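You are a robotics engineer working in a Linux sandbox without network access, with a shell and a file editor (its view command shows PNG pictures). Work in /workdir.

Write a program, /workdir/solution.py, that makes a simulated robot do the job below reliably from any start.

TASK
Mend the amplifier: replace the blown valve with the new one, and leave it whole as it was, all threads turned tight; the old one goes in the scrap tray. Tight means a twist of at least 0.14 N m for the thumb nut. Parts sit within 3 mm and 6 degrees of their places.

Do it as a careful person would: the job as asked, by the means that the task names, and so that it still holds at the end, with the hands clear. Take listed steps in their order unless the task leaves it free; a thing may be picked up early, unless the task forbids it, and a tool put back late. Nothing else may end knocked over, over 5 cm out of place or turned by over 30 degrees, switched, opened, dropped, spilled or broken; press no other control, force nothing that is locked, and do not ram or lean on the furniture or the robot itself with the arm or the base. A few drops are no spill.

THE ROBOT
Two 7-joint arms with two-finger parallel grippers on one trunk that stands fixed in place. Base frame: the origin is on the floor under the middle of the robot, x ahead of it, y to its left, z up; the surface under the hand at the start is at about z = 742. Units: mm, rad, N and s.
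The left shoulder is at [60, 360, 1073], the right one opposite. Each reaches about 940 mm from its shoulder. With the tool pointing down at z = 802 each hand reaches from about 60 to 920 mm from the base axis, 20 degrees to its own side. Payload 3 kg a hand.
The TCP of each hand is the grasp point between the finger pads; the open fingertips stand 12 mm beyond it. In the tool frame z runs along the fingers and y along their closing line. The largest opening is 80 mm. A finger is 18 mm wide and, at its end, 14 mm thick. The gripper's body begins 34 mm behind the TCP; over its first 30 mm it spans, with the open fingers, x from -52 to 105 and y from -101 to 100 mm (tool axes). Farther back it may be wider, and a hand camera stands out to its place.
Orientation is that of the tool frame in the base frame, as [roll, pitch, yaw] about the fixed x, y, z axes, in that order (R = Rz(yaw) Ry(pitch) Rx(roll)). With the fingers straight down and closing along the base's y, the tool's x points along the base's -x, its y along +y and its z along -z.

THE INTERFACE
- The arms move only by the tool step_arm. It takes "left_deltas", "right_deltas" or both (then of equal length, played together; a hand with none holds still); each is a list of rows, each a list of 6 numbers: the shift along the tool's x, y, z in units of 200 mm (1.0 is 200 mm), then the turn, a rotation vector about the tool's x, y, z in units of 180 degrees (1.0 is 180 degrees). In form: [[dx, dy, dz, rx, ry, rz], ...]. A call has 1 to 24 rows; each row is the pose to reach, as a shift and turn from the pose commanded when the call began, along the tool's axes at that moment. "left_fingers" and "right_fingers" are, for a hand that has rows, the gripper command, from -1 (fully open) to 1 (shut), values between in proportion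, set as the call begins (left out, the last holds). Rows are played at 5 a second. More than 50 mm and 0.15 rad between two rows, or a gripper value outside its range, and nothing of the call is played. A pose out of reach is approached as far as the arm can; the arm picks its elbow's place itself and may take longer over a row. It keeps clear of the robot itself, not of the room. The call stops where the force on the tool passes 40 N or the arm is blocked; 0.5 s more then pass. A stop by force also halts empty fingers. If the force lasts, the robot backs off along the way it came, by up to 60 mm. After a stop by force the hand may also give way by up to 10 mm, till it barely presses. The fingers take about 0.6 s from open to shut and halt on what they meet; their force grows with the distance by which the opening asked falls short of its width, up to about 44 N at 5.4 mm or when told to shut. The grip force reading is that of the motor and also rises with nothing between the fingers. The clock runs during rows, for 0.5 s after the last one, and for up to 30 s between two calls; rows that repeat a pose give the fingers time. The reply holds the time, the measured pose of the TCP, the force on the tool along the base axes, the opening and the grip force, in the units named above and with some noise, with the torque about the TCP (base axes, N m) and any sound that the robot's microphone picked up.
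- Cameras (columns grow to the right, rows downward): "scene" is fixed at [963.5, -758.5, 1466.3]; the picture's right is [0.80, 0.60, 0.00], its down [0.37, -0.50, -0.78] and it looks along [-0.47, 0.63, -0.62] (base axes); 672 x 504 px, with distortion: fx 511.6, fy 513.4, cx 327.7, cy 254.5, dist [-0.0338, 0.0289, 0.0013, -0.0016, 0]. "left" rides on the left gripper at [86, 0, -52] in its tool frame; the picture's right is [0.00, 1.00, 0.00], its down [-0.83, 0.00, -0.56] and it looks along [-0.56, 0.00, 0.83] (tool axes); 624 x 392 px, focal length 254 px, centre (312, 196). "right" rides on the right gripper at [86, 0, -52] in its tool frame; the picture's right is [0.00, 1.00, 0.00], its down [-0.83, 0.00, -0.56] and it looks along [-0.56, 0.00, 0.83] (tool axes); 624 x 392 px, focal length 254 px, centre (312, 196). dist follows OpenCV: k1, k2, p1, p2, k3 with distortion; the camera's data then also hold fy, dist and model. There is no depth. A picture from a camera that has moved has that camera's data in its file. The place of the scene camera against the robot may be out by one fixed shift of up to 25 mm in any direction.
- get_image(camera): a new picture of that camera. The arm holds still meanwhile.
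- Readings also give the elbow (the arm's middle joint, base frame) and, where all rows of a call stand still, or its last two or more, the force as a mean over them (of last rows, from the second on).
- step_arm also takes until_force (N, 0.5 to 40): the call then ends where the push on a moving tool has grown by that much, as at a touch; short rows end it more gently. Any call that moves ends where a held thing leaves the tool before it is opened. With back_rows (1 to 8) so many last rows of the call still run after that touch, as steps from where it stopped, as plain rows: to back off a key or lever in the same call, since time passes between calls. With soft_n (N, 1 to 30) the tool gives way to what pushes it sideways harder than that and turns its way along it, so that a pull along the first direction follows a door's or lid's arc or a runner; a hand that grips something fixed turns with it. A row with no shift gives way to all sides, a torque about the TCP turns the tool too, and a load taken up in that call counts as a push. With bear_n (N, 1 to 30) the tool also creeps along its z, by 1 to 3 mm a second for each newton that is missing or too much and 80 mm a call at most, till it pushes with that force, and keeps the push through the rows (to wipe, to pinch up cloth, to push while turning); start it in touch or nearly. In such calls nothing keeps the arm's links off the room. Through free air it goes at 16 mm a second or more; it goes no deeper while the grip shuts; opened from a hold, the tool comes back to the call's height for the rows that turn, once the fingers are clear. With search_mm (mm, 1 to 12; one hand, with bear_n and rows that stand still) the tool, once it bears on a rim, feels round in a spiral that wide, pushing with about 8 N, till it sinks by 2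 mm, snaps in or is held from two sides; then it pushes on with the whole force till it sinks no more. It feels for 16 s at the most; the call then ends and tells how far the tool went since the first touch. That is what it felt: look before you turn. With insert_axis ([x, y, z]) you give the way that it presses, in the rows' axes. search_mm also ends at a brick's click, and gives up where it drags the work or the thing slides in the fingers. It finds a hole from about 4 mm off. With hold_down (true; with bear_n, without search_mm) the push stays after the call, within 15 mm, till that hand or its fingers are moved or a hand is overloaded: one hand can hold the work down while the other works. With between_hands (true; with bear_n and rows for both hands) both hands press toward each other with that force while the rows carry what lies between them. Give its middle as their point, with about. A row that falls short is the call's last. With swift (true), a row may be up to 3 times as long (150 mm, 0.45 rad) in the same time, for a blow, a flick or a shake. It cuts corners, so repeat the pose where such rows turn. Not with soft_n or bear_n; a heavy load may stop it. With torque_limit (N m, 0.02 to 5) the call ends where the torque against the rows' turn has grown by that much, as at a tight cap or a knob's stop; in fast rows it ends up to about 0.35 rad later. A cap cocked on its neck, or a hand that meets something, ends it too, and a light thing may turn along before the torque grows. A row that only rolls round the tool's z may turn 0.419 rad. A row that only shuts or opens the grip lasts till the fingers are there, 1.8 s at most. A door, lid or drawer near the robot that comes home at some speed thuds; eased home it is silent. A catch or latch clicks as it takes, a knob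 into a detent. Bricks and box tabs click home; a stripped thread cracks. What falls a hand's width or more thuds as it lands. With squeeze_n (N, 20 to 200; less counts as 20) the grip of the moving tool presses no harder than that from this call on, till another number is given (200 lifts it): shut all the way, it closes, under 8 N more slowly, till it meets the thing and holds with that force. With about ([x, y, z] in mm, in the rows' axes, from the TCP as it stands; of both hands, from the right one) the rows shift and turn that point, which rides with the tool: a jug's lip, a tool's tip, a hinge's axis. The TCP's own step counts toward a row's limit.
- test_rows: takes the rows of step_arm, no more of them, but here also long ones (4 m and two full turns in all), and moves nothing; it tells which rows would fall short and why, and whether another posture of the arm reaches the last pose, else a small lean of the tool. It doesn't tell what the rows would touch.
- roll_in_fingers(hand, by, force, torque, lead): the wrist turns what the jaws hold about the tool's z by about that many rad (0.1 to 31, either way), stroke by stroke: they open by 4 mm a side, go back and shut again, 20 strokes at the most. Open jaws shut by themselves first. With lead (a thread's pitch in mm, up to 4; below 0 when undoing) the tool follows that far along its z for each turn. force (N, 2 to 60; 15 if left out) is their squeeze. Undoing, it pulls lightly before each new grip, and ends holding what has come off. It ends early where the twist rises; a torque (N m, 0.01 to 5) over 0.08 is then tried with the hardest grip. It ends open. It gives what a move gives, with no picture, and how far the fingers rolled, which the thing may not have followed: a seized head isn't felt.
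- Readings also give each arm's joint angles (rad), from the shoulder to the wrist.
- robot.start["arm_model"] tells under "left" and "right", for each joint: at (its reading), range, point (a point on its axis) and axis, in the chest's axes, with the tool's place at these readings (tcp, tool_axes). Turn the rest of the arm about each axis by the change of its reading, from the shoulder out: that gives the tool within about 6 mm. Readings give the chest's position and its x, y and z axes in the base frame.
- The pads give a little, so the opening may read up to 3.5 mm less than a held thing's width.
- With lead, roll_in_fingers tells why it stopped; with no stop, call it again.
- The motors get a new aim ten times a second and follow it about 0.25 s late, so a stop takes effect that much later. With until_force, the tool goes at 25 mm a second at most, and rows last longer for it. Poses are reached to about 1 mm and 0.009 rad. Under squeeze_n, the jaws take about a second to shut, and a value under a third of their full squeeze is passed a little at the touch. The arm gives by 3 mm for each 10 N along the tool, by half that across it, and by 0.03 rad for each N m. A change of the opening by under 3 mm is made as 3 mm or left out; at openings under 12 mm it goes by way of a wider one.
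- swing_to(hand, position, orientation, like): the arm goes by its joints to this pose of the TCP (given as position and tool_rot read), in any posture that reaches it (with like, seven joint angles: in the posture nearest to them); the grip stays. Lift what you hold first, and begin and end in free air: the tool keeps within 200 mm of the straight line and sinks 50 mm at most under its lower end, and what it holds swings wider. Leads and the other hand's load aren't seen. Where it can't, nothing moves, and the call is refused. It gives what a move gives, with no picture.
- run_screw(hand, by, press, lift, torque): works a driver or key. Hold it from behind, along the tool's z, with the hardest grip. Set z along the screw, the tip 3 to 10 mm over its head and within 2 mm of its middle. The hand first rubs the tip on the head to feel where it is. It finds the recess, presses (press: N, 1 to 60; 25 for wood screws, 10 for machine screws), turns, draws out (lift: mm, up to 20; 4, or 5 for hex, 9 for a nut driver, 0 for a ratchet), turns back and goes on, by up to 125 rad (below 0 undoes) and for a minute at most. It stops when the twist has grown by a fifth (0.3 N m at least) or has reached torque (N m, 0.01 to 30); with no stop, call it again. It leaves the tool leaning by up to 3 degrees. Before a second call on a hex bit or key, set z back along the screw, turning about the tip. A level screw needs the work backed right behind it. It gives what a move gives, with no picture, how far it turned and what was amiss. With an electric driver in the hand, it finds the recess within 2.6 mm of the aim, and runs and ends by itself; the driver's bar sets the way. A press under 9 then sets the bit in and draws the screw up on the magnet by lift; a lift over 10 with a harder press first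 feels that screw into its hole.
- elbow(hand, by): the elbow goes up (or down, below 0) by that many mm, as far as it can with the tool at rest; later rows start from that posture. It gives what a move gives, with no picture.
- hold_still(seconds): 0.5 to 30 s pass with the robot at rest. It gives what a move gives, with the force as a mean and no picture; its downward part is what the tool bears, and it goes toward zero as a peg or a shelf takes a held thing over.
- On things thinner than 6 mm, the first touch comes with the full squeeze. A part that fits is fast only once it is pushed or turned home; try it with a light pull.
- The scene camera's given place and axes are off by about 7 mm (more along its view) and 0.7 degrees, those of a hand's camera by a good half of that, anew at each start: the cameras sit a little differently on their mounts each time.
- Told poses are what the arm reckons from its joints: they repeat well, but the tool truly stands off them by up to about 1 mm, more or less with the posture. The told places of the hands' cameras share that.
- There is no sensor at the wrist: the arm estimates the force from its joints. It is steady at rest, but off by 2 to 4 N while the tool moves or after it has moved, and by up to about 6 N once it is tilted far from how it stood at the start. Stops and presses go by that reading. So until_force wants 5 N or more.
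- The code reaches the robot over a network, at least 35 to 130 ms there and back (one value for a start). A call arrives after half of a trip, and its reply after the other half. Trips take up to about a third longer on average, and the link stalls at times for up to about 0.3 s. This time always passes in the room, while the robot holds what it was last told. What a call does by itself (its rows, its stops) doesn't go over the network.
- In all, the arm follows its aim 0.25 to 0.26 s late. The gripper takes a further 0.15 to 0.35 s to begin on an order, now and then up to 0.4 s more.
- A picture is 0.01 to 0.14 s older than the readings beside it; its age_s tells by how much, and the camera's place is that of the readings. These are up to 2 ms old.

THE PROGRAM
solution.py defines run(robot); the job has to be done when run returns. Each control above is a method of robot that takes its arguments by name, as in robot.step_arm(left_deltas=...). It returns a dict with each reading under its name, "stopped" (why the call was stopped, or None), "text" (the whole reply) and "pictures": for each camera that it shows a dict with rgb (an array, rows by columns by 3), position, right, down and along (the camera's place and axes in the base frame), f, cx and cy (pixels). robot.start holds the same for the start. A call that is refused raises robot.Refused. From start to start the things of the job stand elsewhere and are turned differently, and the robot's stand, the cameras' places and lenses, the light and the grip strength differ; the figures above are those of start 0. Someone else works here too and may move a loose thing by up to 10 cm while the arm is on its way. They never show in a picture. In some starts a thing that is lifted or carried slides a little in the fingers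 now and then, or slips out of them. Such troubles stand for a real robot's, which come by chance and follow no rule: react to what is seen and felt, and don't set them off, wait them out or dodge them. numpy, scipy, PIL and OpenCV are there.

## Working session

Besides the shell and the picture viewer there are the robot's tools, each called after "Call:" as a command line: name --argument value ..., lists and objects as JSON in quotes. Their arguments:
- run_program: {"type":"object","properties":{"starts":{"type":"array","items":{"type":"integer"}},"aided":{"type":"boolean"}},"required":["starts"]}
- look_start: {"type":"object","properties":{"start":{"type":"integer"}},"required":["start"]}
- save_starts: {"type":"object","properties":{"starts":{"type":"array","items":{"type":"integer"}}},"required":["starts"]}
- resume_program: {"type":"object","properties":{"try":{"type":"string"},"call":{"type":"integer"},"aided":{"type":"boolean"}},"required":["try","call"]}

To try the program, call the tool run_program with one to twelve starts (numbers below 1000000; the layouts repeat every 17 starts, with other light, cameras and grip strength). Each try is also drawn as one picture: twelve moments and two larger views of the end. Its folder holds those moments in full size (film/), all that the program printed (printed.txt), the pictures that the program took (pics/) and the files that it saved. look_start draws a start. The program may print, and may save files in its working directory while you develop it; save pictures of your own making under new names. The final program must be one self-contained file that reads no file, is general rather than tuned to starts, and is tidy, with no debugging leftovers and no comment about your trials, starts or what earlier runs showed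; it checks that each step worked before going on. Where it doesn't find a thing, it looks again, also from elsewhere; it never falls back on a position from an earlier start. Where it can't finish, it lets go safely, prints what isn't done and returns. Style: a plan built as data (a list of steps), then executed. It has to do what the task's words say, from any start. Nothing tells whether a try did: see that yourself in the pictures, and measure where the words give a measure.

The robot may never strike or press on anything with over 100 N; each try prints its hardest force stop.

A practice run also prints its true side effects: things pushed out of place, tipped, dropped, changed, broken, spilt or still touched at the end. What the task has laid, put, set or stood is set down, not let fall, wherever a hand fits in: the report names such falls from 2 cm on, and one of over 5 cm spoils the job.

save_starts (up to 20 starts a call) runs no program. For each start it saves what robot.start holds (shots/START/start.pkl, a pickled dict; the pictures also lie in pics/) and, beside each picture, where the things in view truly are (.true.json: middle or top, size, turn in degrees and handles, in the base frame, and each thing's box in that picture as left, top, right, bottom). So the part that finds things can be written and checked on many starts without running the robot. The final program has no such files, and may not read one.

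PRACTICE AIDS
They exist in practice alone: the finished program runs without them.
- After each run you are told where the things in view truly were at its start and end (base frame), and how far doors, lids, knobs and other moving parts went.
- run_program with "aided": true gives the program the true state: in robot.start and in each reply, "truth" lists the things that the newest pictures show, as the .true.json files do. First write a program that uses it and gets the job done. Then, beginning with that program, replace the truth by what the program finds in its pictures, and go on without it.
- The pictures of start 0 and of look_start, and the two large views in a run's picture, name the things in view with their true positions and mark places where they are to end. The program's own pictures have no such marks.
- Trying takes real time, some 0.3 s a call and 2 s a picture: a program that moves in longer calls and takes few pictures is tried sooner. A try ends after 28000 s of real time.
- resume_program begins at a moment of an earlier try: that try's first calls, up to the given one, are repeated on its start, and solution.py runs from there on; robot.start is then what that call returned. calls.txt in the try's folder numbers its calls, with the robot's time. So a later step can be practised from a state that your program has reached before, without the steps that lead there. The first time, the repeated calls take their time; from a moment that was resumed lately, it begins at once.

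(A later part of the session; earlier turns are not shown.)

```bash
cd /workdir && ls -la . src dev runs | head -120
```

```text
.:
total 56
drwxr-xr-x  9 agent agent 4096 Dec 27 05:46 .
drwxr-xr-x 22 root  root  4096 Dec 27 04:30 ..
drwxr-xr-x  2 agent agent 4096 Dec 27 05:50 dev
drwxr-xr-x  2 agent agent 4096 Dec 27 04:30 pics
drwxr-xr-x 30 agent agent 4096 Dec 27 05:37 runs
drwxr-xr-x 23 agent agent 4096 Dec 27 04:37 shots
-rw-r--r--  1 agent agent 4782 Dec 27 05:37 solution.py
drwxr-xr-x  2 agent agent 4096 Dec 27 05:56 src
drwxr-xr-x  3 agent agent 4096 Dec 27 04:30 start0
-rw-r--r--  1 agent agent  733 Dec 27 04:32 summ.py
-rw-r--r--  1 agent agent  826 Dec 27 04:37 summ2.py
drwxr-xr-x  2 agent agent 4096 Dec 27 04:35 v

dev:
total 184
drwxr-xr-x 2 agent agent  4096 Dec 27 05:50 .
drwxr-xr-x 9 agent agent  4096 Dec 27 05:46 ..
-rw-r--r-- 1 agent agent   999 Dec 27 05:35 b1.py
-rw-r--r-- 1 agent agent  1583 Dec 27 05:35 b2.py
-rw-r--r-- 1 agent agent   584 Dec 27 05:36 b3.py
-rw-r--r-- 1 agent agent  2188 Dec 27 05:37 b4.py
-rw-r--r-- 1 agent agent  1787 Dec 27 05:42 c1.py
-rw-r--r-- 1 agent agent  1310 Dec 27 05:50 c2.py
-rw-r--r-- 1 agent agent   947 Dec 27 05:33 ds.py
-rw-r--r-- 1 agent agent  1233 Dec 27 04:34 e1.py
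-rw-r--r-- 1 agent agent   726 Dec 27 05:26 e10.py
-rw-r--r-- 1 agent agent  1165 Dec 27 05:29 e11.py
-rw-r--r-- 1 agent agent   655 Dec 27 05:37 e12.py
-rw-r--r-- 1 agent agent   848 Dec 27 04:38 e2.py
-rw-r--r-- 1 agent agent  1176 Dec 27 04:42 e3.py
-rw-r--r-- 1 agent agent  1203 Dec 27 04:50 e4.py
-rw-r--r-- 1 agent agent  1087 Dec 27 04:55 e5.py
-rw-r--r-- 1 agent agent  1748 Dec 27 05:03 e6.py
-rw-r--r-- 1 agent agent  2217 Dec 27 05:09 e7.py
-rw-r--r-- 1 agent agent   556 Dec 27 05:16 e8.py
-rw-r--r-- 1 agent agent  1254 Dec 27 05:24 e9.py
-rw-r--r-- 1 agent agent  1143 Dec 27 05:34 feat.py
-rw-r--r-- 1 agent agent  1415 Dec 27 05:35 fix.pkl
-rw-r--r-- 1 agent agent  1463 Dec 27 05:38 fix2.pkl
-rw-r--r-- 1 agent agent  1547 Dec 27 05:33 geo.py
-rw-r--r-- 1 agent agent  1512 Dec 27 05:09 ik.py
-rw-r--r-- 1 agent agent  2300 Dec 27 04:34 lib0.py
-rw-r--r-- 1 agent agent  4127 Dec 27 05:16 lib1.py
-rw-r--r-- 1 agent agent   502 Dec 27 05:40 m1.py
-rw-r--r-- 1 agent agent   534 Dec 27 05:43 m2.py
-rw-r--r-- 1 agent agent   722 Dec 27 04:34 mont.py
-rw-r--r-- 1 agent agent 33617 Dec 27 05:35 obs.pkl
-rw-r--r-- 1 agent agent  2989 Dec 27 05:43 padfix.pkl
-rw-r--r-- 1 agent agent  1663 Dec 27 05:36 pads.py
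-rw-r--r-- 1 agent agent   950 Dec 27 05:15 show.py
-rw-r--r-- 1 agent agent  1197 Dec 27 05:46 t1.py
-rw-r--r-- 1 agent agent  1146 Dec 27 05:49 t2.py

runs:
total 120
drwxr-xr-x 30 agent agent 4096 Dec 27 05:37 .
drwxr-xr-x  9 agent agent 4096 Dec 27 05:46 ..
drwxr-xr-x  4 agent agent 4096 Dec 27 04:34 002_start0
drwxr-xr-x  4 agent agent 4096 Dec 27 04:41 004_start6
drwxr-xr-x  4 agent agent 4096 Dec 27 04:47 005_start6
drwxr-xr-x  4 agent agent 4096 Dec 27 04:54 006_start16
drwxr-xr-x  4 agent agent 4096 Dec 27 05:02 007_start16
drwxr-xr-x  4 agent agent 4096 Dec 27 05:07 008_start6
drwxr-xr-x  4 agent agent 4096 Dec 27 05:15 009_start6
drwxr-xr-x  4 agent agent 4096 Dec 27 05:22 010_start6
drwxr-xr-x  4 agent agent 4096 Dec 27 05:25 011_start6
drwxr-xr-x  4 agent agent 4096 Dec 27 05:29 012_start6
drwxr-xr-x  4 agent agent 4096 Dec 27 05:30 013_start0
drwxr-xr-x  4 agent agent 4096 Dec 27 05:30 013_start1
drwxr-xr-x  4 agent agent 4096 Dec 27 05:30 013_start2
drwxr-xr-x  4 agent agent 4096 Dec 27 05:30 013_start3
drwxr-xr-x  4 agent agent 4096 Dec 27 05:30 013_start4
drwxr-xr-x  4 agent agent 4096 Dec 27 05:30 013_start5
drwxr-xr-x  4 agent agent 4096 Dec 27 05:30 013_start6
drwxr-xr-x  4 agent agent 4096 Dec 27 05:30 013_start7
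drwxr-xr-x  4 agent agent 4096 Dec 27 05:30 013_start8
drwxr-xr-x  4 agent agent 4096 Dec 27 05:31 014_start10
drwxr-xr-x  4 agent agent 4096 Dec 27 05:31 014_start11
drwxr-xr-x  4 agent agent 4096 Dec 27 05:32 014_start12
drwxr-xr-x  4 agent agent 4096 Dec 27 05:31 014_start13
drwxr-xr-x  4 agent agent 4096 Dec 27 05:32 014_start14
drwxr-xr-x  4 agent agent 4096 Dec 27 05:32 014_start15
drwxr-xr-x  4 agent agent 4096 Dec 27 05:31 014_start16
drwxr-xr-x  4 agent agent 4096 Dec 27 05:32 014_start9
drwxr-xr-x  4 agent agent 4096 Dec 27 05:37 015_start11

src:
total 48
drwxr-xr-x 2 agent agent  4096 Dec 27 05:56 .
drwxr-xr-x 9 agent agent  4096 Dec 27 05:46 ..
-rw-r--r-- 1 agent agent  2863 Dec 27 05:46 a_base.py
-rw-r--r-- 1 agent agent 22114 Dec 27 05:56 b_see.py
-rw-r--r-- 1 agent agent  8614 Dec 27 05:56 c_arm.py
```

```bash
cd /workdir && cat src/a_base.py src/b_see.py
```

```text
"""Replace the blown valve of the amplifier and put the amplifier together again.

Units are mm, rad, N and s in the robot's base frame. The steps of the job are listed in PLAN at the end of the file.
"""
import math
import re

import cv2
import numpy as np
from scipy.ndimage import map_coordinates
from scipy.optimize import least_squares
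from scipy.spatial.transform import Rotation

X, Y, Z = np.eye(3)
FLAT = np.array([1.0, 1.0, 0.0])

# Heights of the working surfaces.
TABLE, MAT, BOARD = 740.0, 742.0, 750.0

# The amplifier. Its frame lies under the socket, with x along the cage's strap and the front towards -y.
CHASSIS, STRAP, NUT_TOP, CAGE_TOP = 795.5, 887.0, 900.0, 904.0
POST = 62.0
KEY_MARK = np.array([0.0, -32.8, CHASSIS])

# The loose parts. Places on a valve are measured along it from the tip of its spigot.
NUT_HEIGHT, CAGE_HEIGHT, VALVE_LENGTH = 13.0, 96.0, 89.0
BASE_RADIUS, GLASS_RADIUS, BASE_FROM, BASE_TO = 16.0, 14.5, 14.0, 34.0
SEATED = 797.0
TRAY_SIZE = np.array([120.0, 85.0, 24.0])


class Trouble(Exception):
    """A step did not work, and could not be put right."""


# ---------------------------------------------------------------------------------------------------- geometry

def turn(vector):
    return Rotation.from_rotvec(vector).as_matrix()


def turn_of(matrix):
    return Rotation.from_matrix(matrix).as_rotvec()


def norm(vector):
    return np.linalg.norm(vector, axis=-1)


def unit(vector):
    return np.asarray(vector, float) / max(np.linalg.norm(vector), 1e-9)


def wrap(angle):
    return (angle + math.pi) % math.tau - math.pi


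def heading(angle):
    return np.array([math.cos(angle), math.sin(angle), 0.0])


def bearing(vector):
    return math.atan2(vector[1], vector[0])


def level(point, z):
    return np.asarray(point, float) * FLAT + Z * z


def down(yaw, lean=0.0):
    """Tool axes with the fingers down and the camera looking towards yaw; a lean takes the wrist to the camera's side."""
    return turn(Z * yaw) @ turn(-Y * lean) @ np.diag([-1.0, 1.0, -1.0])


def grid(centre, half, cell, yaw=0.0):
    """Level points round a centre; the first index runs along yaw."""
    a, b = (np.arange(-round(h / cell), round(h / cell) + 1) * cell for h in np.broadcast_to(half, 2))
    return centre + a[:, None, None] * heading(yaw) + b[None, :, None] * heading(yaw + math.pi / 2)


def ramp(value, zero, one):
    return np.clip((value - zero) / (one - zero), 0, 1).astype(np.float32)


class Place:
    """Where a thing stands and how it is turned about the vertical."""

    def __init__(self, point, yaw=0.0):
        self.point, self.yaw = np.asarray(point, float), float(yaw)

    def __call__(self, local):
        return self.point + np.asarray(local, float) @ turn(Z * self.yaw).T

    def local(self, point):
        return (np.asarray(point, float) - self.point) @ turn(Z * self.yaw)


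# ---------------------------------------------------------------------------------------------------- pictures

class Camera:
    """A pinhole camera. fix is the shift and the turn, in its own axes, from its told place to its true one."""

    def __init__(self, data, fix):
        u, _, vt = np.linalg.svd(np.array([data["right"], data["down"], data["along"]], float).T)
        self.data = data
        self.axes = u @ vt @ turn(fix[3:])
        self.point = np.asarray(data["position"], float) + u @ vt @ fix[:3]
        self.focal, self.centre = data["f"], np.array([data["cx"], data["cy"]]) - 0.5

    def pixel(self, points):
        seen = (np.asarray(points, float) - self.point) @ self.axes
        return seen[..., :2] / np.maximum(seen[..., 2:], 1e-3) * self.focal + self.centre

    def ray(self, pixel):
        return self.axes @ np.append((pixel - self.centre) / self.focal, 1.0)

    def slide(self, point, z):
        """The point at height z that shows in the same place of the picture."""
        return self.point + (point - self.point) * (z - self.point[2]) / (point[2] - self.point[2])

    def sample(self, image, points):
        pixel = np.clip(self.pixel(points), -9, 9999).astype(np.float32)
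        return cv2.remap(image, pixel[..., 0], pixel[..., 1], cv2.INTER_LINEAR)


class View(Camera):
    """A picture, with maps (0 to 1) of the materials that it shows. gain takes out the camera's colour cast."""

    def __init__(self, data, fix, gain=1.0):
        super().__init__(data, fix)
        self.rgb = (data["rgb"] * gain).astype(np.float32)
        self.light = self.rgb.mean(2)
        r, g, b = cv2.split(np.log(cv2.GaussianBlur(self.rgb, (0, 0), 0.8) + 4))
        warm, yellow = r - g, g - b
        self.open = np.ones_like(self.light)
        self.open[int(self.centre[1] + 0.21 * self.focal):] = 0  # the rows that the hand's own fingers stand in
        self.green = self.open * ramp(warm, -0.15, -0.3) * ramp(yellow, 0.1, 0.2)
        self.red = self.open * ramp(warm - yellow, 0.3, 0.5)
        self.plywood = self.open * ramp(yellow - warm, 0.02, 0.1) * ramp(warm, 0.04, 0.12) * ramp(yellow, 0.22, 0.32)
        self.table = self.open * ramp(np.hypot(warm - 0.35, (yellow - 0.32) * 0.8), 0.2, 0.14)
        self.brass = ramp(yellow - warm, 0.33, 0.55) * ramp(warm, 0.0, 0.15)
        self.grey = ramp(np.hypot(warm - 0.03, yellow - 0.07), 0.4, 0.14)
        self.dark = self.open * self.grey * ramp(self.light / np.median(self.light), 1.5, 0.95)

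    def balance(self):
        """The gain that gives the green mat its usual colour."""
        mat = self.rgb[self.green > 0.9]
        if len(mat) < 3000:
            return 1.0
        r, g, b = np.median(mat, 0) + 4
        return np.clip([math.exp(-0.48) * g / r, 1.0, math.exp(-0.37) * g / b], 0.85, 1.18)


def read(image, pixels):
    return map_coordinates(image, [pixels[..., 1], pixels[..., 0]], order=1, mode="nearest")


def best_fit(patch, pattern, mask=None):
    """Where in patch the pattern fits best (cells from the middle), and the correlation there."""
    score = cv2.matchTemplate(patch, pattern, cv2.TM_CCOEFF_NORMED, mask=mask)
    score = np.where(np.abs(score) <= 1.01, score, 0)
    i, j = np.unravel_index(score.argmax(), score.shape)
    if not (0 < i < score.shape[0] - 1 and 0 < j < score.shape[1] - 1):
        return np.zeros(3), 0.0
    di, dj = ((a - c) / (2 * (a - 2 * b + c) - 1e-9) for a, b, c in (score[i - 1:i + 2, j], score[i, j - 1:j + 2]))
    return np.array([i + di - score.shape[0] // 2, j + dj - score.shape[1] // 2, 0.0]), float(score[i, j])


def find_mark(view, place, mark, reach, cell=0.25, image=None):
    """Look round place for a mark (radius, drawing) on a level face. Gives its place and the correlation."""
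    radius, drawing = mark
    x, y, _ = np.moveaxis(grid(0, radius, cell), -1, 0)
    blur = 0.7 * norm(place.point - view.point) / view.focal / cell
    pattern = cv2.GaussianBlur(drawing(x, y).astype(np.float32), (0, 0), blur)
    patch = view.sample(view.light if image is None else image,
                        grid(place.point, round(radius / cell) * cell + reach, cell, place.yaw))
    shift, score = best_fit(patch, pattern, (np.hypot(x, y) <= radius).astype(np.float32))
    return Place(place(shift * cell), place.yaw), score


def find_solid(view, image, point, yaws, solid, reach, cell):
    """Look round point for the outline of a solid (half sizes, density) in a material map, at each of these turns."""
    half, density = solid
    best = Place(point), 0.0
    for yaw in yaws:
        place = Place(point, yaw)
        slant = place.local(view.point)
        slant = slant / slant[2]
        size = np.round((half[:2] + np.abs(slant[:2]) * half[2] + 6) / cell) * cell
        flat = grid(0, size, cell)
        layers = [density(*np.moveaxis(flat + slant * z, -1, 0)) for z in np.linspace(-half[2], half[2], 9)]
        pattern = cv2.GaussianBlur(np.max(layers, 0).astype(np.float32), (0, 0), 1.0)
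        shift, score = best_fit(view.sample(image, grid(point, size + reach, cell, yaw)), pattern)
        if score > best[1]:
            best = Place(place(shift * cell), yaw), score
    return best


DOTS = np.array([0 * X] + [13.0 * heading(math.pi / 8 + k * math.pi / 4) for k in range(8)])
ONE_DOT = 4.5, lambda x, y: np.hypot(x, y) > 2.25
ALL_DOTS = 19.0, lambda x, y: sum(np.hypot(x - a, y - b) < 2.25 for a, b, _ in DOTS) == 0
NUT_HOLE = 8.0, lambda x, y: np.hypot(x, y) > 3.0
TRIANGLE = 11.0, lambda x, y: (y > -3.67) & (np.abs(x) < (7.33 - y) / 2)


def valve_density(x, y, z):
    along, out = x + VALVE_LENGTH / 2, np.hypot(y, z)
    dome = np.hypot(np.maximum(along - (VALVE_LENGTH - GLASS_RADIUS), 0), out) < GLASS_RADIUS
    return np.max([0.6 * ((along > 2) & (along <= BASE_FROM) & (out < 9)),
                   1.0 * ((along > BASE_FROM) & (along <= BASE_TO) & (out < BASE_RADIUS)),
                   0.3 * ((along > BASE_TO) & dome),
                   0.9 * ((along > 39) & (along < 70) & (out < 8)),
                   0.8 * ((along > 73) & dome)], 0)


VALVE = np.array([VALVE_LENGTH / 2, BASE_RADIUS, BASE_RADIUS]), valve_density
TRAY = TRAY_SIZE / 2, lambda x, y, z: np.hypot(np.maximum(np.abs(x) - 50, 0), np.maximum(np.abs(y) - 32.5, 0)) < 10
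NUT = np.array([11.0, 11.0, 4.5]), lambda x, y, z: (np.hypot(x, y) < 11) * 1.0


def peaks(image, radius, count):
    """The cells of the strongest blobs of about this radius."""
    image = cv2.GaussianBlur(image, (0, 0), radius / 1.5)
    for _ in range(count):
        cell = np.unravel_index(image.argmax(), image.shape)
        if image[cell] < 0.15:
            return
        yield cell
        cv2.circle(image, (int(cell[1]), int(cell[0])), int(2 * radius), 0, -1)


def pad_edges():
    """Points on the outline of the two open finger pads in the tool frame, with each edge's direction and outer side."""
    near, far, root, tip, back = 7.1, -12.7, -3.4, 11.1, 51.0
    edges = (([near, 44, tip], [near, back - 1.5, tip], Z), ([near, back, tip - 3], [near, back, root + 3], Y),
             ([near - 3, back, root], [far + 3, back, root], Y), ([far, back - 1.5, root], [far, 44, root], -X))
    rows = []
    for side in (1, -1):
        for edge in edges:
            a, b, outward = np.array(edge) * [1, side, 1]
            rows += [(a + (b - a) * t, unit(b - a), outward) for t in np.linspace(0, 1, 6)]
    return np.moveaxis(np.array(rows), 1, 0)


class PadFit:
    """What a picture of the open fingers tells about the place of the hand's camera."""

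    def __init__(self, mount):
        self.mount = mount
        self.points, along, outward = pad_edges()
        view = View(mount, np.zeros(6))
        middle = view.pixel(self.points)
        tangent = view.pixel(self.points + along) - middle
        across = tangent[:, ::-1] * [1, -1] / norm(tangent)[:, None]
        self.across = across * np.sign(((view.pixel(self.points + outward) - middle) * across).sum(1))[:, None]
        shift, image = np.zeros(3), np.log(view.light + 8)
        for span, step, gap in ((16, 1.0, 2.5), (1, 0.25, 1.5)):
            line = np.arange(-span, span + step / 2, step)
            shifts = shift + np.stack(np.meshgrid(line, line, line), -1).reshape(-1, 3)
            pixels, side = view.pixel(self.points[::2] - (shifts @ view.axes.T)[:, None]), self.across[::2] * gap
            score = np.clip(read(image, pixels + side) - read(image, pixels - side), -0.3, 0.6).mean(1)
            shift = shifts[score.argmax()]
        self.score, self.fix = score.max(), np.r_[shift, 0, 0, 0]
        pixels, steps = view.pixel(self.points - view.axes @ shift), np.arange(-3.5, 3.6, 0.25)
        profile = read(view.light, pixels[:, None] + steps[:, None] * self.across[:, None])
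        rise = np.maximum(np.diff(profile), 0) ** 2
        self.pixels = pixels + self.across * (rise @ (steps[1:] - 0.125) / (rise.sum(1) + 1e-9))[:, None]
        self.clear = profile[:, -1] > profile[:, 0] * 1.3
        self.fix = least_squares(self.misfit, self.fix, loss="soft_l1", x_scale="jac").x

    def misfit(self, fix):
        off = ((Camera(self.mount, fix).pixel(self.points) - self.pixels) * self.across).sum(1)
        return np.r_[off * self.clear / 1.2, fix / [4, 4, 4, 0.006, 0.006, 0.006]]


def find_amp(view):
    """The amplifier's rough place, from its brass posts, grey deck, dark transformers and key mark; or None."""
    cell, margin, centre, half = 3.0, 70, np.array([760.0, view.point[1], 0.0]), np.array([240.0, 450.0])

    def layer(image, z):
        return view.sample(image, grid(level(centre, z), half + margin * cell, cell))

    posts = np.mean([layer(view.brass, z) for z in (820, 835, 850, 865)], 0)
    posts -= cv2.blur(posts, (13, 13))
    clues = [(posts, 2.0, [(POST, 0), (-POST, 0)]),
             (layer(view.grey, CHASSIS), 1.0, [(x, -56) for x in (-50, -10, 30, 72)] + [(72, -20), (-30, -30)]),
             (layer(view.dark, 845), 0.5, [(-150, 25), (-150, -35)]),
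             (layer(view.grey, CHASSIS), -0.5, [(105, -50), (105, 0), (105, 40)])]
    found = []
    for yaw in np.radians(np.arange(-180, 1, 3)):
        total = 0
        for image, weight, spots in clues:
            for spot in spots:
                i, j = margin + np.round(turn(Z * yaw)[:2, :2] @ spot / cell).astype(int)
                total = total + weight / len(spots) * image[i:i - 2 * margin, j:j - 2 * margin]
        cells = np.unravel_index(total.argmax(), total.shape)
        found.append((total.max(), Place(centre + np.r_[np.array(cells) * cell - half, 0], yaw)))
    for score, amp in sorted(found, key=lambda item: -item[0])[:5]:
        mark, likeness = find_mark(view, Place(amp(KEY_MARK), amp.yaw), TRIANGLE, 20, 0.5)
        if score > 1.2 and likeness > 0.65:
            turned = [Place(Place(mark.point, amp.yaw + more)(-KEY_MARK), amp.yaw + more)
                      for more in np.radians(np.arange(-12, 12.1, 0.5))]
            shafts = np.array([[side * POST, 0, z] for side in (1, -1) for z in range(805, 880, 5)])
            brass = cv2.GaussianBlur(view.brass, (0, 0), 2)
            return max(turned, key=lambda place: read(brass, view.pixel(place(shafts))).mean())
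    return None


def find_dots(view, place, reach):
    """The dots on the cage's top near place, allowing for a camera that is nearer or farther than told."""
    tries = [find_mark(view, Place(view.slide(place.point, place.point[2] + up), place.yaw), ALL_DOTS, reach, 0.5)
             for up in (0, -4, 4)]
    return max(tries, key=lambda item: item[1])


def amp_sightings(view, amp):
    """Pairs of a point of the closed amplifier and its pixel."""
    top, score = find_dots(view, Place(amp(Z * CAGE_TOP), amp.yaw), 16)
    if score < 0.7:
        return []
    marks = [(dot + Z * CAGE_TOP, ONE_DOT, 2, 0.75, view.light) for dot in DOTS]
    marks += [(X * side * POST + Z * NUT_TOP, NUT_HOLE, 8, 0.9, view.rgb[..., 0].copy()) for side in (1, -1)]
    marks += [(KEY_MARK, TRIANGLE, 8, 0.8, view.light)]
    pairs = []
    for point, mark, reach, least, image in marks:
        place, score = find_mark(view, Place(top(point - Z * CAGE_TOP), amp.yaw), mark, reach, image=image)
        if score > least:
            pairs.append((point, view.pixel(place.point)))
    return pairs


def fit_amp(sightings, amp, pads):
    """Fit the amplifier's place and the camera's fix to [(picture, pairs)]. Also gives the misfit in pixels."""
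    def misfit(x):
        place = Place([x[6], x[7], 0], x[8])
        off = [Camera(data, x[:6]).pixel(place([p for p, _ in pairs])) - [q for _, q in pairs]
               for data, pairs in sightings if pairs]
        return np.r_[np.concatenate(off).ravel() / 0.4, pads.misfit(x[:6])]

    fit = least_squares(misfit, np.r_[pads.fix, amp.point[:2], amp.yaw], loss="soft_l1", x_scale="jac")
    count = 2 * sum(len(pairs) for _, pairs in sightings)
    return Place([*fit.x[6:8], 0], fit.x[8]), fit.x[:6], 0.4 * math.sqrt(np.mean(fit.fun[:count] ** 2))


def search(view, image, z, radius, fit, least, allowed):
    """Try fit at the strongest allowed blobs of a material map at height z. Gives the good places, best first."""
    cell = 3.0
    points = grid(level(view.point + view.axes[:, 2] * 250, z), 480, cell)
    seen = (view.sample(image, points) * allowed(points)).astype(np.float32)
    found = [fit(view, points[peak]) for peak in peaks(seen, radius / cell, 4)]
    return [place for place, score in sorted(found, key=lambda item: -item[1]) if score > least and allowed(place.point)]


def fit_valve(view, point, reach=30):
    place, _ = find_solid(view, view.dark, point, np.radians(np.arange(0, 360, 12)), VALVE, reach, 2.0)
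    return find_solid(view, view.dark, place.point, place.yaw + np.radians(np.arange(-10, 11, 2)), VALVE, 6, 1.0)


def fit_tray(view, point):
    place, _ = find_solid(view, view.red, point, np.radians(np.arange(0, 180, 10)), TRAY, 30, 2.0)
    return find_solid(view, view.red, place.point, place.yaw + np.radians(np.arange(-8, 9, 2)), TRAY, 6, 1.0)


def fit_nut(view, point):
    outline, score = find_solid(view, view.brass, point - Z * 4.5, [0.0], NUT, 15, 1.0)
    if score < 0.5:
        return outline, 0.0
    return find_mark(view, Place(outline.point + Z * 4.5), NUT_HOLE, 5, image=view.rgb[..., 0].copy())


def fit_cage(view, point):
    """The cage's top near point, turned along its strap one way or the other."""
    tries = [find_mark(view, Place(point, yaw), ALL_DOTS, 30, 0.5) for yaw in np.radians(np.arange(0, 45, 5))]
    top, score = max(tries, key=lambda item: item[1])
    arm = np.array([[x, y, STRAP - CAGE_TOP] for x in (-54, -46, -38, 38, 46, 54) for y in (-5, 0, 5)])
    beside = np.array([[x, y, STRAP - CAGE_TOP] for x in (-66, -54, 54, 66) for y in (-14, 14)])
    grey = cv2.GaussianBlur(view.grey, (0, 0), 1.5)
    turned = [Place(top.point, top.yaw + k * math.pi / 4 + more)
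              for k in range(4) for more in np.radians(np.arange(-5, 5.1, 0.5))]
    return max(turned, key=lambda place: read(grey, view.pixel(place(arm))).mean()
               - read(grey, view.pixel(place(beside))).mean()), score


class Landmarks:
    """Patches of the amplifier's deck from one picture, by which later pictures tell how far it has moved."""

    SPOTS = np.array([KEY_MARK, [80, -62, CHASSIS], [12, -70, CHASSIS], [-28, -70, CHASSIS], [-70, -70, CHASSIS],
                      [-125, -55, CHASSIS], [-180, -62, CHASSIS]])
    HALF, CELL = 13, 0.5

    def __init__(self, view, amp):
        self.patches = [view.sample(view.light, grid(amp(spot), self.HALF, self.CELL, amp.yaw)) for spot in self.SPOTS]

    def follow(self, view, amp, reach=9):
        """The amplifier's place now, or None if it is not near amp."""
        pairs = []
        for spot, patch in zip(self.SPOTS, self.patches):
            area = view.sample(view.light, grid(amp(spot), self.HALF + reach, self.CELL, amp.yaw))
            shift, score = best_fit(area, patch)
            if score > 0.8:
                pairs.append((spot, amp(spot + shift * self.CELL)))
        if len(pairs) < 3:
            return None
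        spots, seen = np.moveaxis(np.array(pairs), 1, 0)
        fit = least_squares(lambda x: (Place([x[0], x[1], 0], x[2])(spots) - seen)[:, :2].ravel(),
                            np.r_[amp.point[:2], amp.yaw], loss="cauchy", f_scale=0.3, x_scale="jac")
        return Place([*fit.x[:2], 0], fit.x[2]) if np.median(np.abs(fit.fun)) < 0.5 else None


class Stripe:
    """The white stripe on the base of a valve whose spigot is near tip and whose top lies along axis."""

    def __init__(self, view, tip, axis):
        towards = view.point - tip - axis * ((view.point - tip) @ axis)
        front, across = unit(towards), np.cross(axis, unit(towards))
        image = np.log(cv2.GaussianBlur(view.light, (0, 0), 0.6) + 10)

        def skin(angle, along, aside, radius=BASE_RADIUS):
            out = np.cos(angle)[..., None] * front + np.sin(angle)[..., None] * across
            return read(image, view.pixel(tip + axis * along[..., None] + across * aside[..., None] + radius * out))

        edge = math.acos(BASE_RADIUS / norm(towards))
        asides = np.arange(-5, 5.01, 0.1)
        aside, along, angle = np.meshgrid(asides, np.arange(18.0, 30.1), [-edge, edge], indexing="ij")
        step = skin(angle, along, aside, BASE_RADIUS + 0.8) - skin(angle, along, aside, BASE_RADIUS - 0.8)
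        outline = np.median(step, 1).sum(1)
        self.aside, self.outline = asides[outline.argmax()], outline.max()

        angles, alongs = np.radians(np.arange(-88, 89.0)), np.arange(4, 44.1, 0.5)
        angle, along = np.meshgrid(angles, alongs, indexing="ij")
        flat = skin(angle, along, np.array(self.aside))
        ridge = flat[16:-16] - np.maximum(flat[:-32], flat[32:])
        ridge = cv2.blur(ridge, (1, 7))
        line = np.sort(np.lib.stride_tricks.sliding_window_view(ridge, 27, axis=1), axis=2)[..., :20].mean(2)
        i, j = np.unravel_index(line.argmax(), line.shape)
        self.score = float(line[i, j])
        near = slice(max(i - 8, 0), i + 9)
        weight = np.maximum(line[near, j] - self.score / 2, 1e-9)
        self.angle = float(angles[16:-16][near] @ weight / weight.sum())
        self.direction = math.cos(self.angle) * front + math.sin(self.angle) * across
        weight = np.maximum(line[i] - self.score * 0.7, 1e-9)
        self.along = float(alongs[13:-13] @ weight / weight.sum()) - (BASE_FROM + BASE_TO) / 2
        self.offset = across * self.aside


class Sheet(Place):
    """A level rectangle, fitted round the cells of a map."""

    def __init__(self, points):
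        middle, size, angle = cv2.minAreaRect(points[:, :2].astype(np.float32))
        super().__init__([*middle, 0], math.radians(angle))
        self.half = np.array(size) / 2

    def depth(self, points):
        """How far inside its edge the points lie."""
        return (self.half - np.abs(self.local(points)[..., :2])).min(-1)


class Bench:
    """The mat, the job board on it, and the room above the bench that pictures have shown to be empty."""

    CELL, MIDDLE, HALF = 3.0, np.array([540.0, -150.0, 0.0]), np.array([360.0, 840.0])

    def __init__(self, views):
        self.views = views
        self.points = grid(self.MIDDLE, self.HALF, self.CELL)
        green = self.blobs(self.seen("green", MAT), 150)
        if green.sum() < 3000:
            raise Trouble("I cannot see the mat")
        self.mat = Sheet(self.points[green])
        plywood = self.blobs(self.seen("plywood", BOARD) & (self.mat.depth(self.points) > 3), 1500)
        self.board = Sheet(self.points[plywood]) if plywood.any() else None

    def seen(self, material, z):
        return np.max([view.sample(getattr(view, material), level(self.points, z)) for view in self.views], 0) > 0.5

    @staticmethod
    def blobs(mask, least):
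        mask = cv2.morphologyEx(mask.astype(np.uint8), cv2.MORPH_OPEN, np.ones((5, 5), np.uint8))
        _, labels, stats, _ = cv2.connectedComponentsWithStats(mask, connectivity=4)
        return (mask > 0) & (stats[labels, cv2.CC_STAT_AREA] >= least)

    def height(self, points):
        on_board = self.board is not None and self.board.depth(points) > 0
        return np.where(on_board, BOARD, np.where(self.mat.depth(points) > 0, MAT, TABLE))

    def room(self):
        """For each cell: how far it is to the edge of its own bare surface, and to anything that is not bare surface."""
        height = self.height(self.points)
        bare = [self.seen(material, z) & (height == z)
                for material, z in (("table", TABLE), ("green", MAT), ("plywood", BOARD))]
        whole = cv2.morphologyEx(np.any(bare, 0).astype(np.uint8), cv2.MORPH_CLOSE, np.ones((5, 5), np.uint8))
        reach = [cv2.distanceTransform(np.pad(mask.astype(np.uint8), 1), cv2.DIST_L2, 5)[1:-1, 1:-1] * self.CELL
                 for mask in bare + [whole]]
        return np.max(reach[:3], 0), reach[3]

    def empty(self, points):
        """Whether bare surface shows behind each point, or it is higher than the low things on the mat."""
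        points = np.asarray(points, float)
        seen = [view.sample(np.max([view.green, view.plywood, view.table], 0), points.reshape(1, -1, 3))
                for view in self.views]
        bare = (np.max(seen, 0).reshape(points.shape[:-1]) > 0.5) & (points[..., 2] > self.height(points) + 5)
        return bare | ((self.mat.depth(points) > -10) & (points[..., 2] > BOARD + 2 * BASE_RADIUS + 3))

    def valve_axis(self, place):
        """The spigot's tip and the direction to the top, for a valve that rests on the surfaces under place."""
        along = np.arange(BASE_FROM, VALVE_LENGTH - GLASS_RADIUS)
        least = (self.height(place(np.outer(along - VALVE_LENGTH / 2, X)))
                 + np.where(along <= BASE_TO, BASE_RADIUS, GLASS_RADIUS))
        balance, slopes = 42.0, np.linspace(-0.3, 0.3, 61)
        rests = (least - slopes[:, None] * (along - balance)).max(1)
        axis = unit(heading(place.yaw) + Z * slopes[rests.argmin()])
        return level(place((balance - VALVE_LENGTH / 2) * X), rests.min()) - axis * balance, axis
```

```bash
cd /workdir && cat src/c_arm.py
```

```text
# ---------------------------------------------------------------------------------------------------- the arms

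CLEAR = 1000.0  # at this height of the TCP, whatever it carries passes over the amplifier
LEAFLETS = 700.0  # beyond this x, tall things stand beside the amplifier
DOWN_POSTURE = [0.1, -0.1, 0.1, 2.2, 0.0, 1.1]
LEVEL_POSTURE = [0.07, 0.27, 0.24, 2.32, 1.8, 1.36, -1.04]


class Dropped(Trouble):
    """What the hand held has left it."""


class Blocked(Trouble):
    """The hand met something on its way."""


class Arm:
    """One arm with its gripper and camera. point and axes are the pose that it was last told to take."""

    def __init__(self, robot, name):
        start, model = robot.start, robot.start["arm_model"][name]
        self.robot, self.name, self.side = robot, name, 1 if name == "left" else -1
        self.reply = start
        self.point, self.axes = self.measured()
        self.shoulder = np.array(start["chest position"]) + np.array(model["point"][1]) @ np.array(start["chest axes"])
        self.roll_range = model["range"][6]
        self.held = None
        self.gain = 1.0
        self.pads = self.fit_pads(start["pictures"][name])
        self.fix = self.pads.fix

    def reading(self, name):
        return self.reply[f"{self.name}_{name}"]

    def measured(self):
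        return np.array(self.reading("position"), float), Rotation.from_euler("xyz", self.reading("tool_rot")).as_matrix()

    def heard(self, sound):
        return any("heard" in line and sound in line for line in self.reply["text"].splitlines())

    def fit_pads(self, picture):
        point, axes = self.measured()
        turned = {key: np.asarray(picture[key]) @ axes for key in ("right", "down", "along")}
        return PadFit(dict(picture, position=(picture["position"] - point) @ axes, **turned))

    def look(self):
        self.rest()
        return View(self.robot.get_image(camera=self.name)["pictures"][self.name], self.fix, self.gain)

    def rest(self, seconds=0.6):
        self.reply = self.robot.hold_still(seconds=seconds)

    # -- what the arm can reach

    def azimuth(self, point):
        return bearing(point - self.shoulder)

    def reaches(self, point, axes, margin=4.0):
        """Whether the wrist, 207 mm behind the TCP and 88 mm aside, comes within the arm's length of the shoulder."""
        way = self.shoulder - point + 207 * axes[:, 2]
        along = way @ axes[:, 2]
        return math.hypot(along, norm(way - along * axes[:, 2]) - 88) <= 719.4 - margin

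    def drawn_in(self, point, axes):
        while not self.reaches(point, axes):
            point = point - heading(self.azimuth(point))
        return point

    def roll_room(self, point, yaw):
        """How far the last joint is from its nearer stop with the fingers down at this yaw."""
        low, high = self.roll_range
        return (high - low) / 2 - abs(wrap(self.side * (yaw - self.azimuth(point)) - (low + high) / 2))

    # -- moves

    def play(self, poses, opening=None, **options):
        """Go through the poses. Gives True if a touch that was asked for ended the move."""
        for first in range(0, len(poses), 24):
            part = poses[first:first + 24]
            rows = [np.r_[(point - self.point) @ self.axes / 200, turn_of(self.axes.T @ axes) / math.pi].tolist()
                    for point, axes in part]
            if opening is not None:
                options[f"{self.name}_fingers"] = 1 - opening / 40
            self.reply = self.robot.step_arm(**{f"{self.name}_deltas": rows}, **options)
            stopped = self.reply["stopped"]
            touched = bool(stopped) and "row's line" in stopped
            if touched:
                point, axes = part[min(int(re.search(r"row (\d+)", stopped).group(1)), len(part)) - 1]
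                way = point - self.point
                share = np.clip((self.measured()[0] - self.point) @ way / max(way @ way, 1e-9), 0, 1)
                self.point, self.axes = self.point + way * share, self.axes @ turn(turn_of(self.axes.T @ axes) * share)
            else:
                self.point, self.axes = self.measured() if stopped else part[-1]
            self.check_hold()
            if touched or (stopped and "until_force" in options):
                return True
            if stopped:
                raise Blocked(f"the {self.name} hand was {stopped}")
        return False

    def check_hold(self):
        if self.held is not None and self.reading("grip_width") < self.held - 6:
            self.held = None
            raise Dropped(f"the {self.name} hand lost what it held")

    def move(self, point, axes=None, pace=40.0, **options):
        """Go in a straight line, pace mm a row, rolling the way that the last joint allows."""
        axes = self.axes if axes is None else axes
        normal = np.cross(self.axes[:, 2], axes[:, 2])
        tilt = unit(normal) * math.atan2(norm(normal), self.axes[:, 2] @ axes[:, 2])
        roll = turn_of((turn(tilt) @ self.axes).T @ axes)[2]
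        if abs(roll) > 0.5:
            joint = self.reading("joint angles")[6] - self.side * (roll + self.azimuth(point) - self.azimuth(self.point))
            roll += self.side * math.tau * round((joint - np.mean(self.roll_range)) / math.tau)
        only_rolls = norm(point - self.point) < 1 and norm(tilt) < 1e-3
        count = math.ceil(max(1e-6, norm(point - self.point) / pace,
                              math.hypot(norm(tilt), roll) / (0.33 if only_rolls else 0.13)))
        shares = np.arange(1, count + 1) / count
        return self.play([(self.point + (point - self.point) * t, turn(tilt * t) @ self.axes @ turn(Z * roll * t))
                          for t in shares], **options)

    def shift(self, way, pace=10.0, **options):
        return self.move(self.point + way, pace=pace, **options)

    def feel(self, way, force=6.0):
        """Shift slowly until something pushes back. Gives whether it did."""
        return self.shift(way, pace=max(2.0, norm(way) / 24), until_force=force)

    def trim(self, point):
        """Take out what the arm falls short of point by, in free air."""
        for _ in range(3):
            self.rest()
            off = point - self.measured()[0]
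            if norm(off * FLAT) < 0.35 or norm(off) > 5:
                return
            self.shift(off)

    def travel(self, point, axes):
        """Rise, cross the bench and come down, with the fingers pointing down all the way."""
        pace = 30.0 if self.held else 45.0
        if norm((point - self.point) * FLAT) > 150 or turn_of(self.axes.T @ axes) @ turn_of(self.axes.T @ axes) > 0.1:
            high = max(CLEAR, point[2], self.point[2])
            start, end = self.drawn_in(level(self.point, high), self.axes), self.drawn_in(level(point, high), axes)
            stops = [start]
            if abs(start[1] - end[1]) > 150:
                stops += [stop - X * (stop[0] - LEAFLETS) for stop in (start, end) if stop[0] > LEAFLETS + 30]
            for stop in stops:
                if norm(stop - self.point) > 1:
                    self.move(stop, pace=pace)
            self.move(end, axes, pace)
        self.move(point, axes, pace)

    def swing(self, point, axes, posture):
        self.reply = self.robot.swing_to(hand=self.name, position=point.tolist(), like=[float(q) for q in posture],
                                         orientation=Rotation.from_matrix(axes).as_euler("xyz").tolist())
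        self.point, self.axes = self.measured() if self.reply["stopped"] else (point, axes)
        self.check_hold()
        if self.reply["stopped"]:
            raise Blocked(f"the {self.name} hand was {self.reply['stopped']}")

    def swing_down(self, point, yaw):
        middle = np.mean(self.roll_range)
        self.swing(point, down(yaw), DOWN_POSTURE + [middle + wrap(self.side * (yaw - self.azimuth(point)) - middle)])

    def withdraw(self):
        """Go to the arm's own side, high up and out of the other arm's way."""
        home = np.array([380.0, 470.0 * self.side, 1100.0])
        if self.axes[2, 2] > -0.7:
            self.swing_down(home, 0.0)
        else:
            self.travel(home, down(0.0))

    # -- the gripper

    def open(self, opening):
        self.held = None
        self.play([(self.point, self.axes)], opening)

    def grip(self, width, force):
        """Shut the fingers. Gives whether they hold something of about this width."""
        self.play([(self.point, self.axes)], 0, squeeze_n=force)
        self.held = width if width - 3.5 < self.reading("grip_width") < width + 1.5 else None
        return self.held is not None
```

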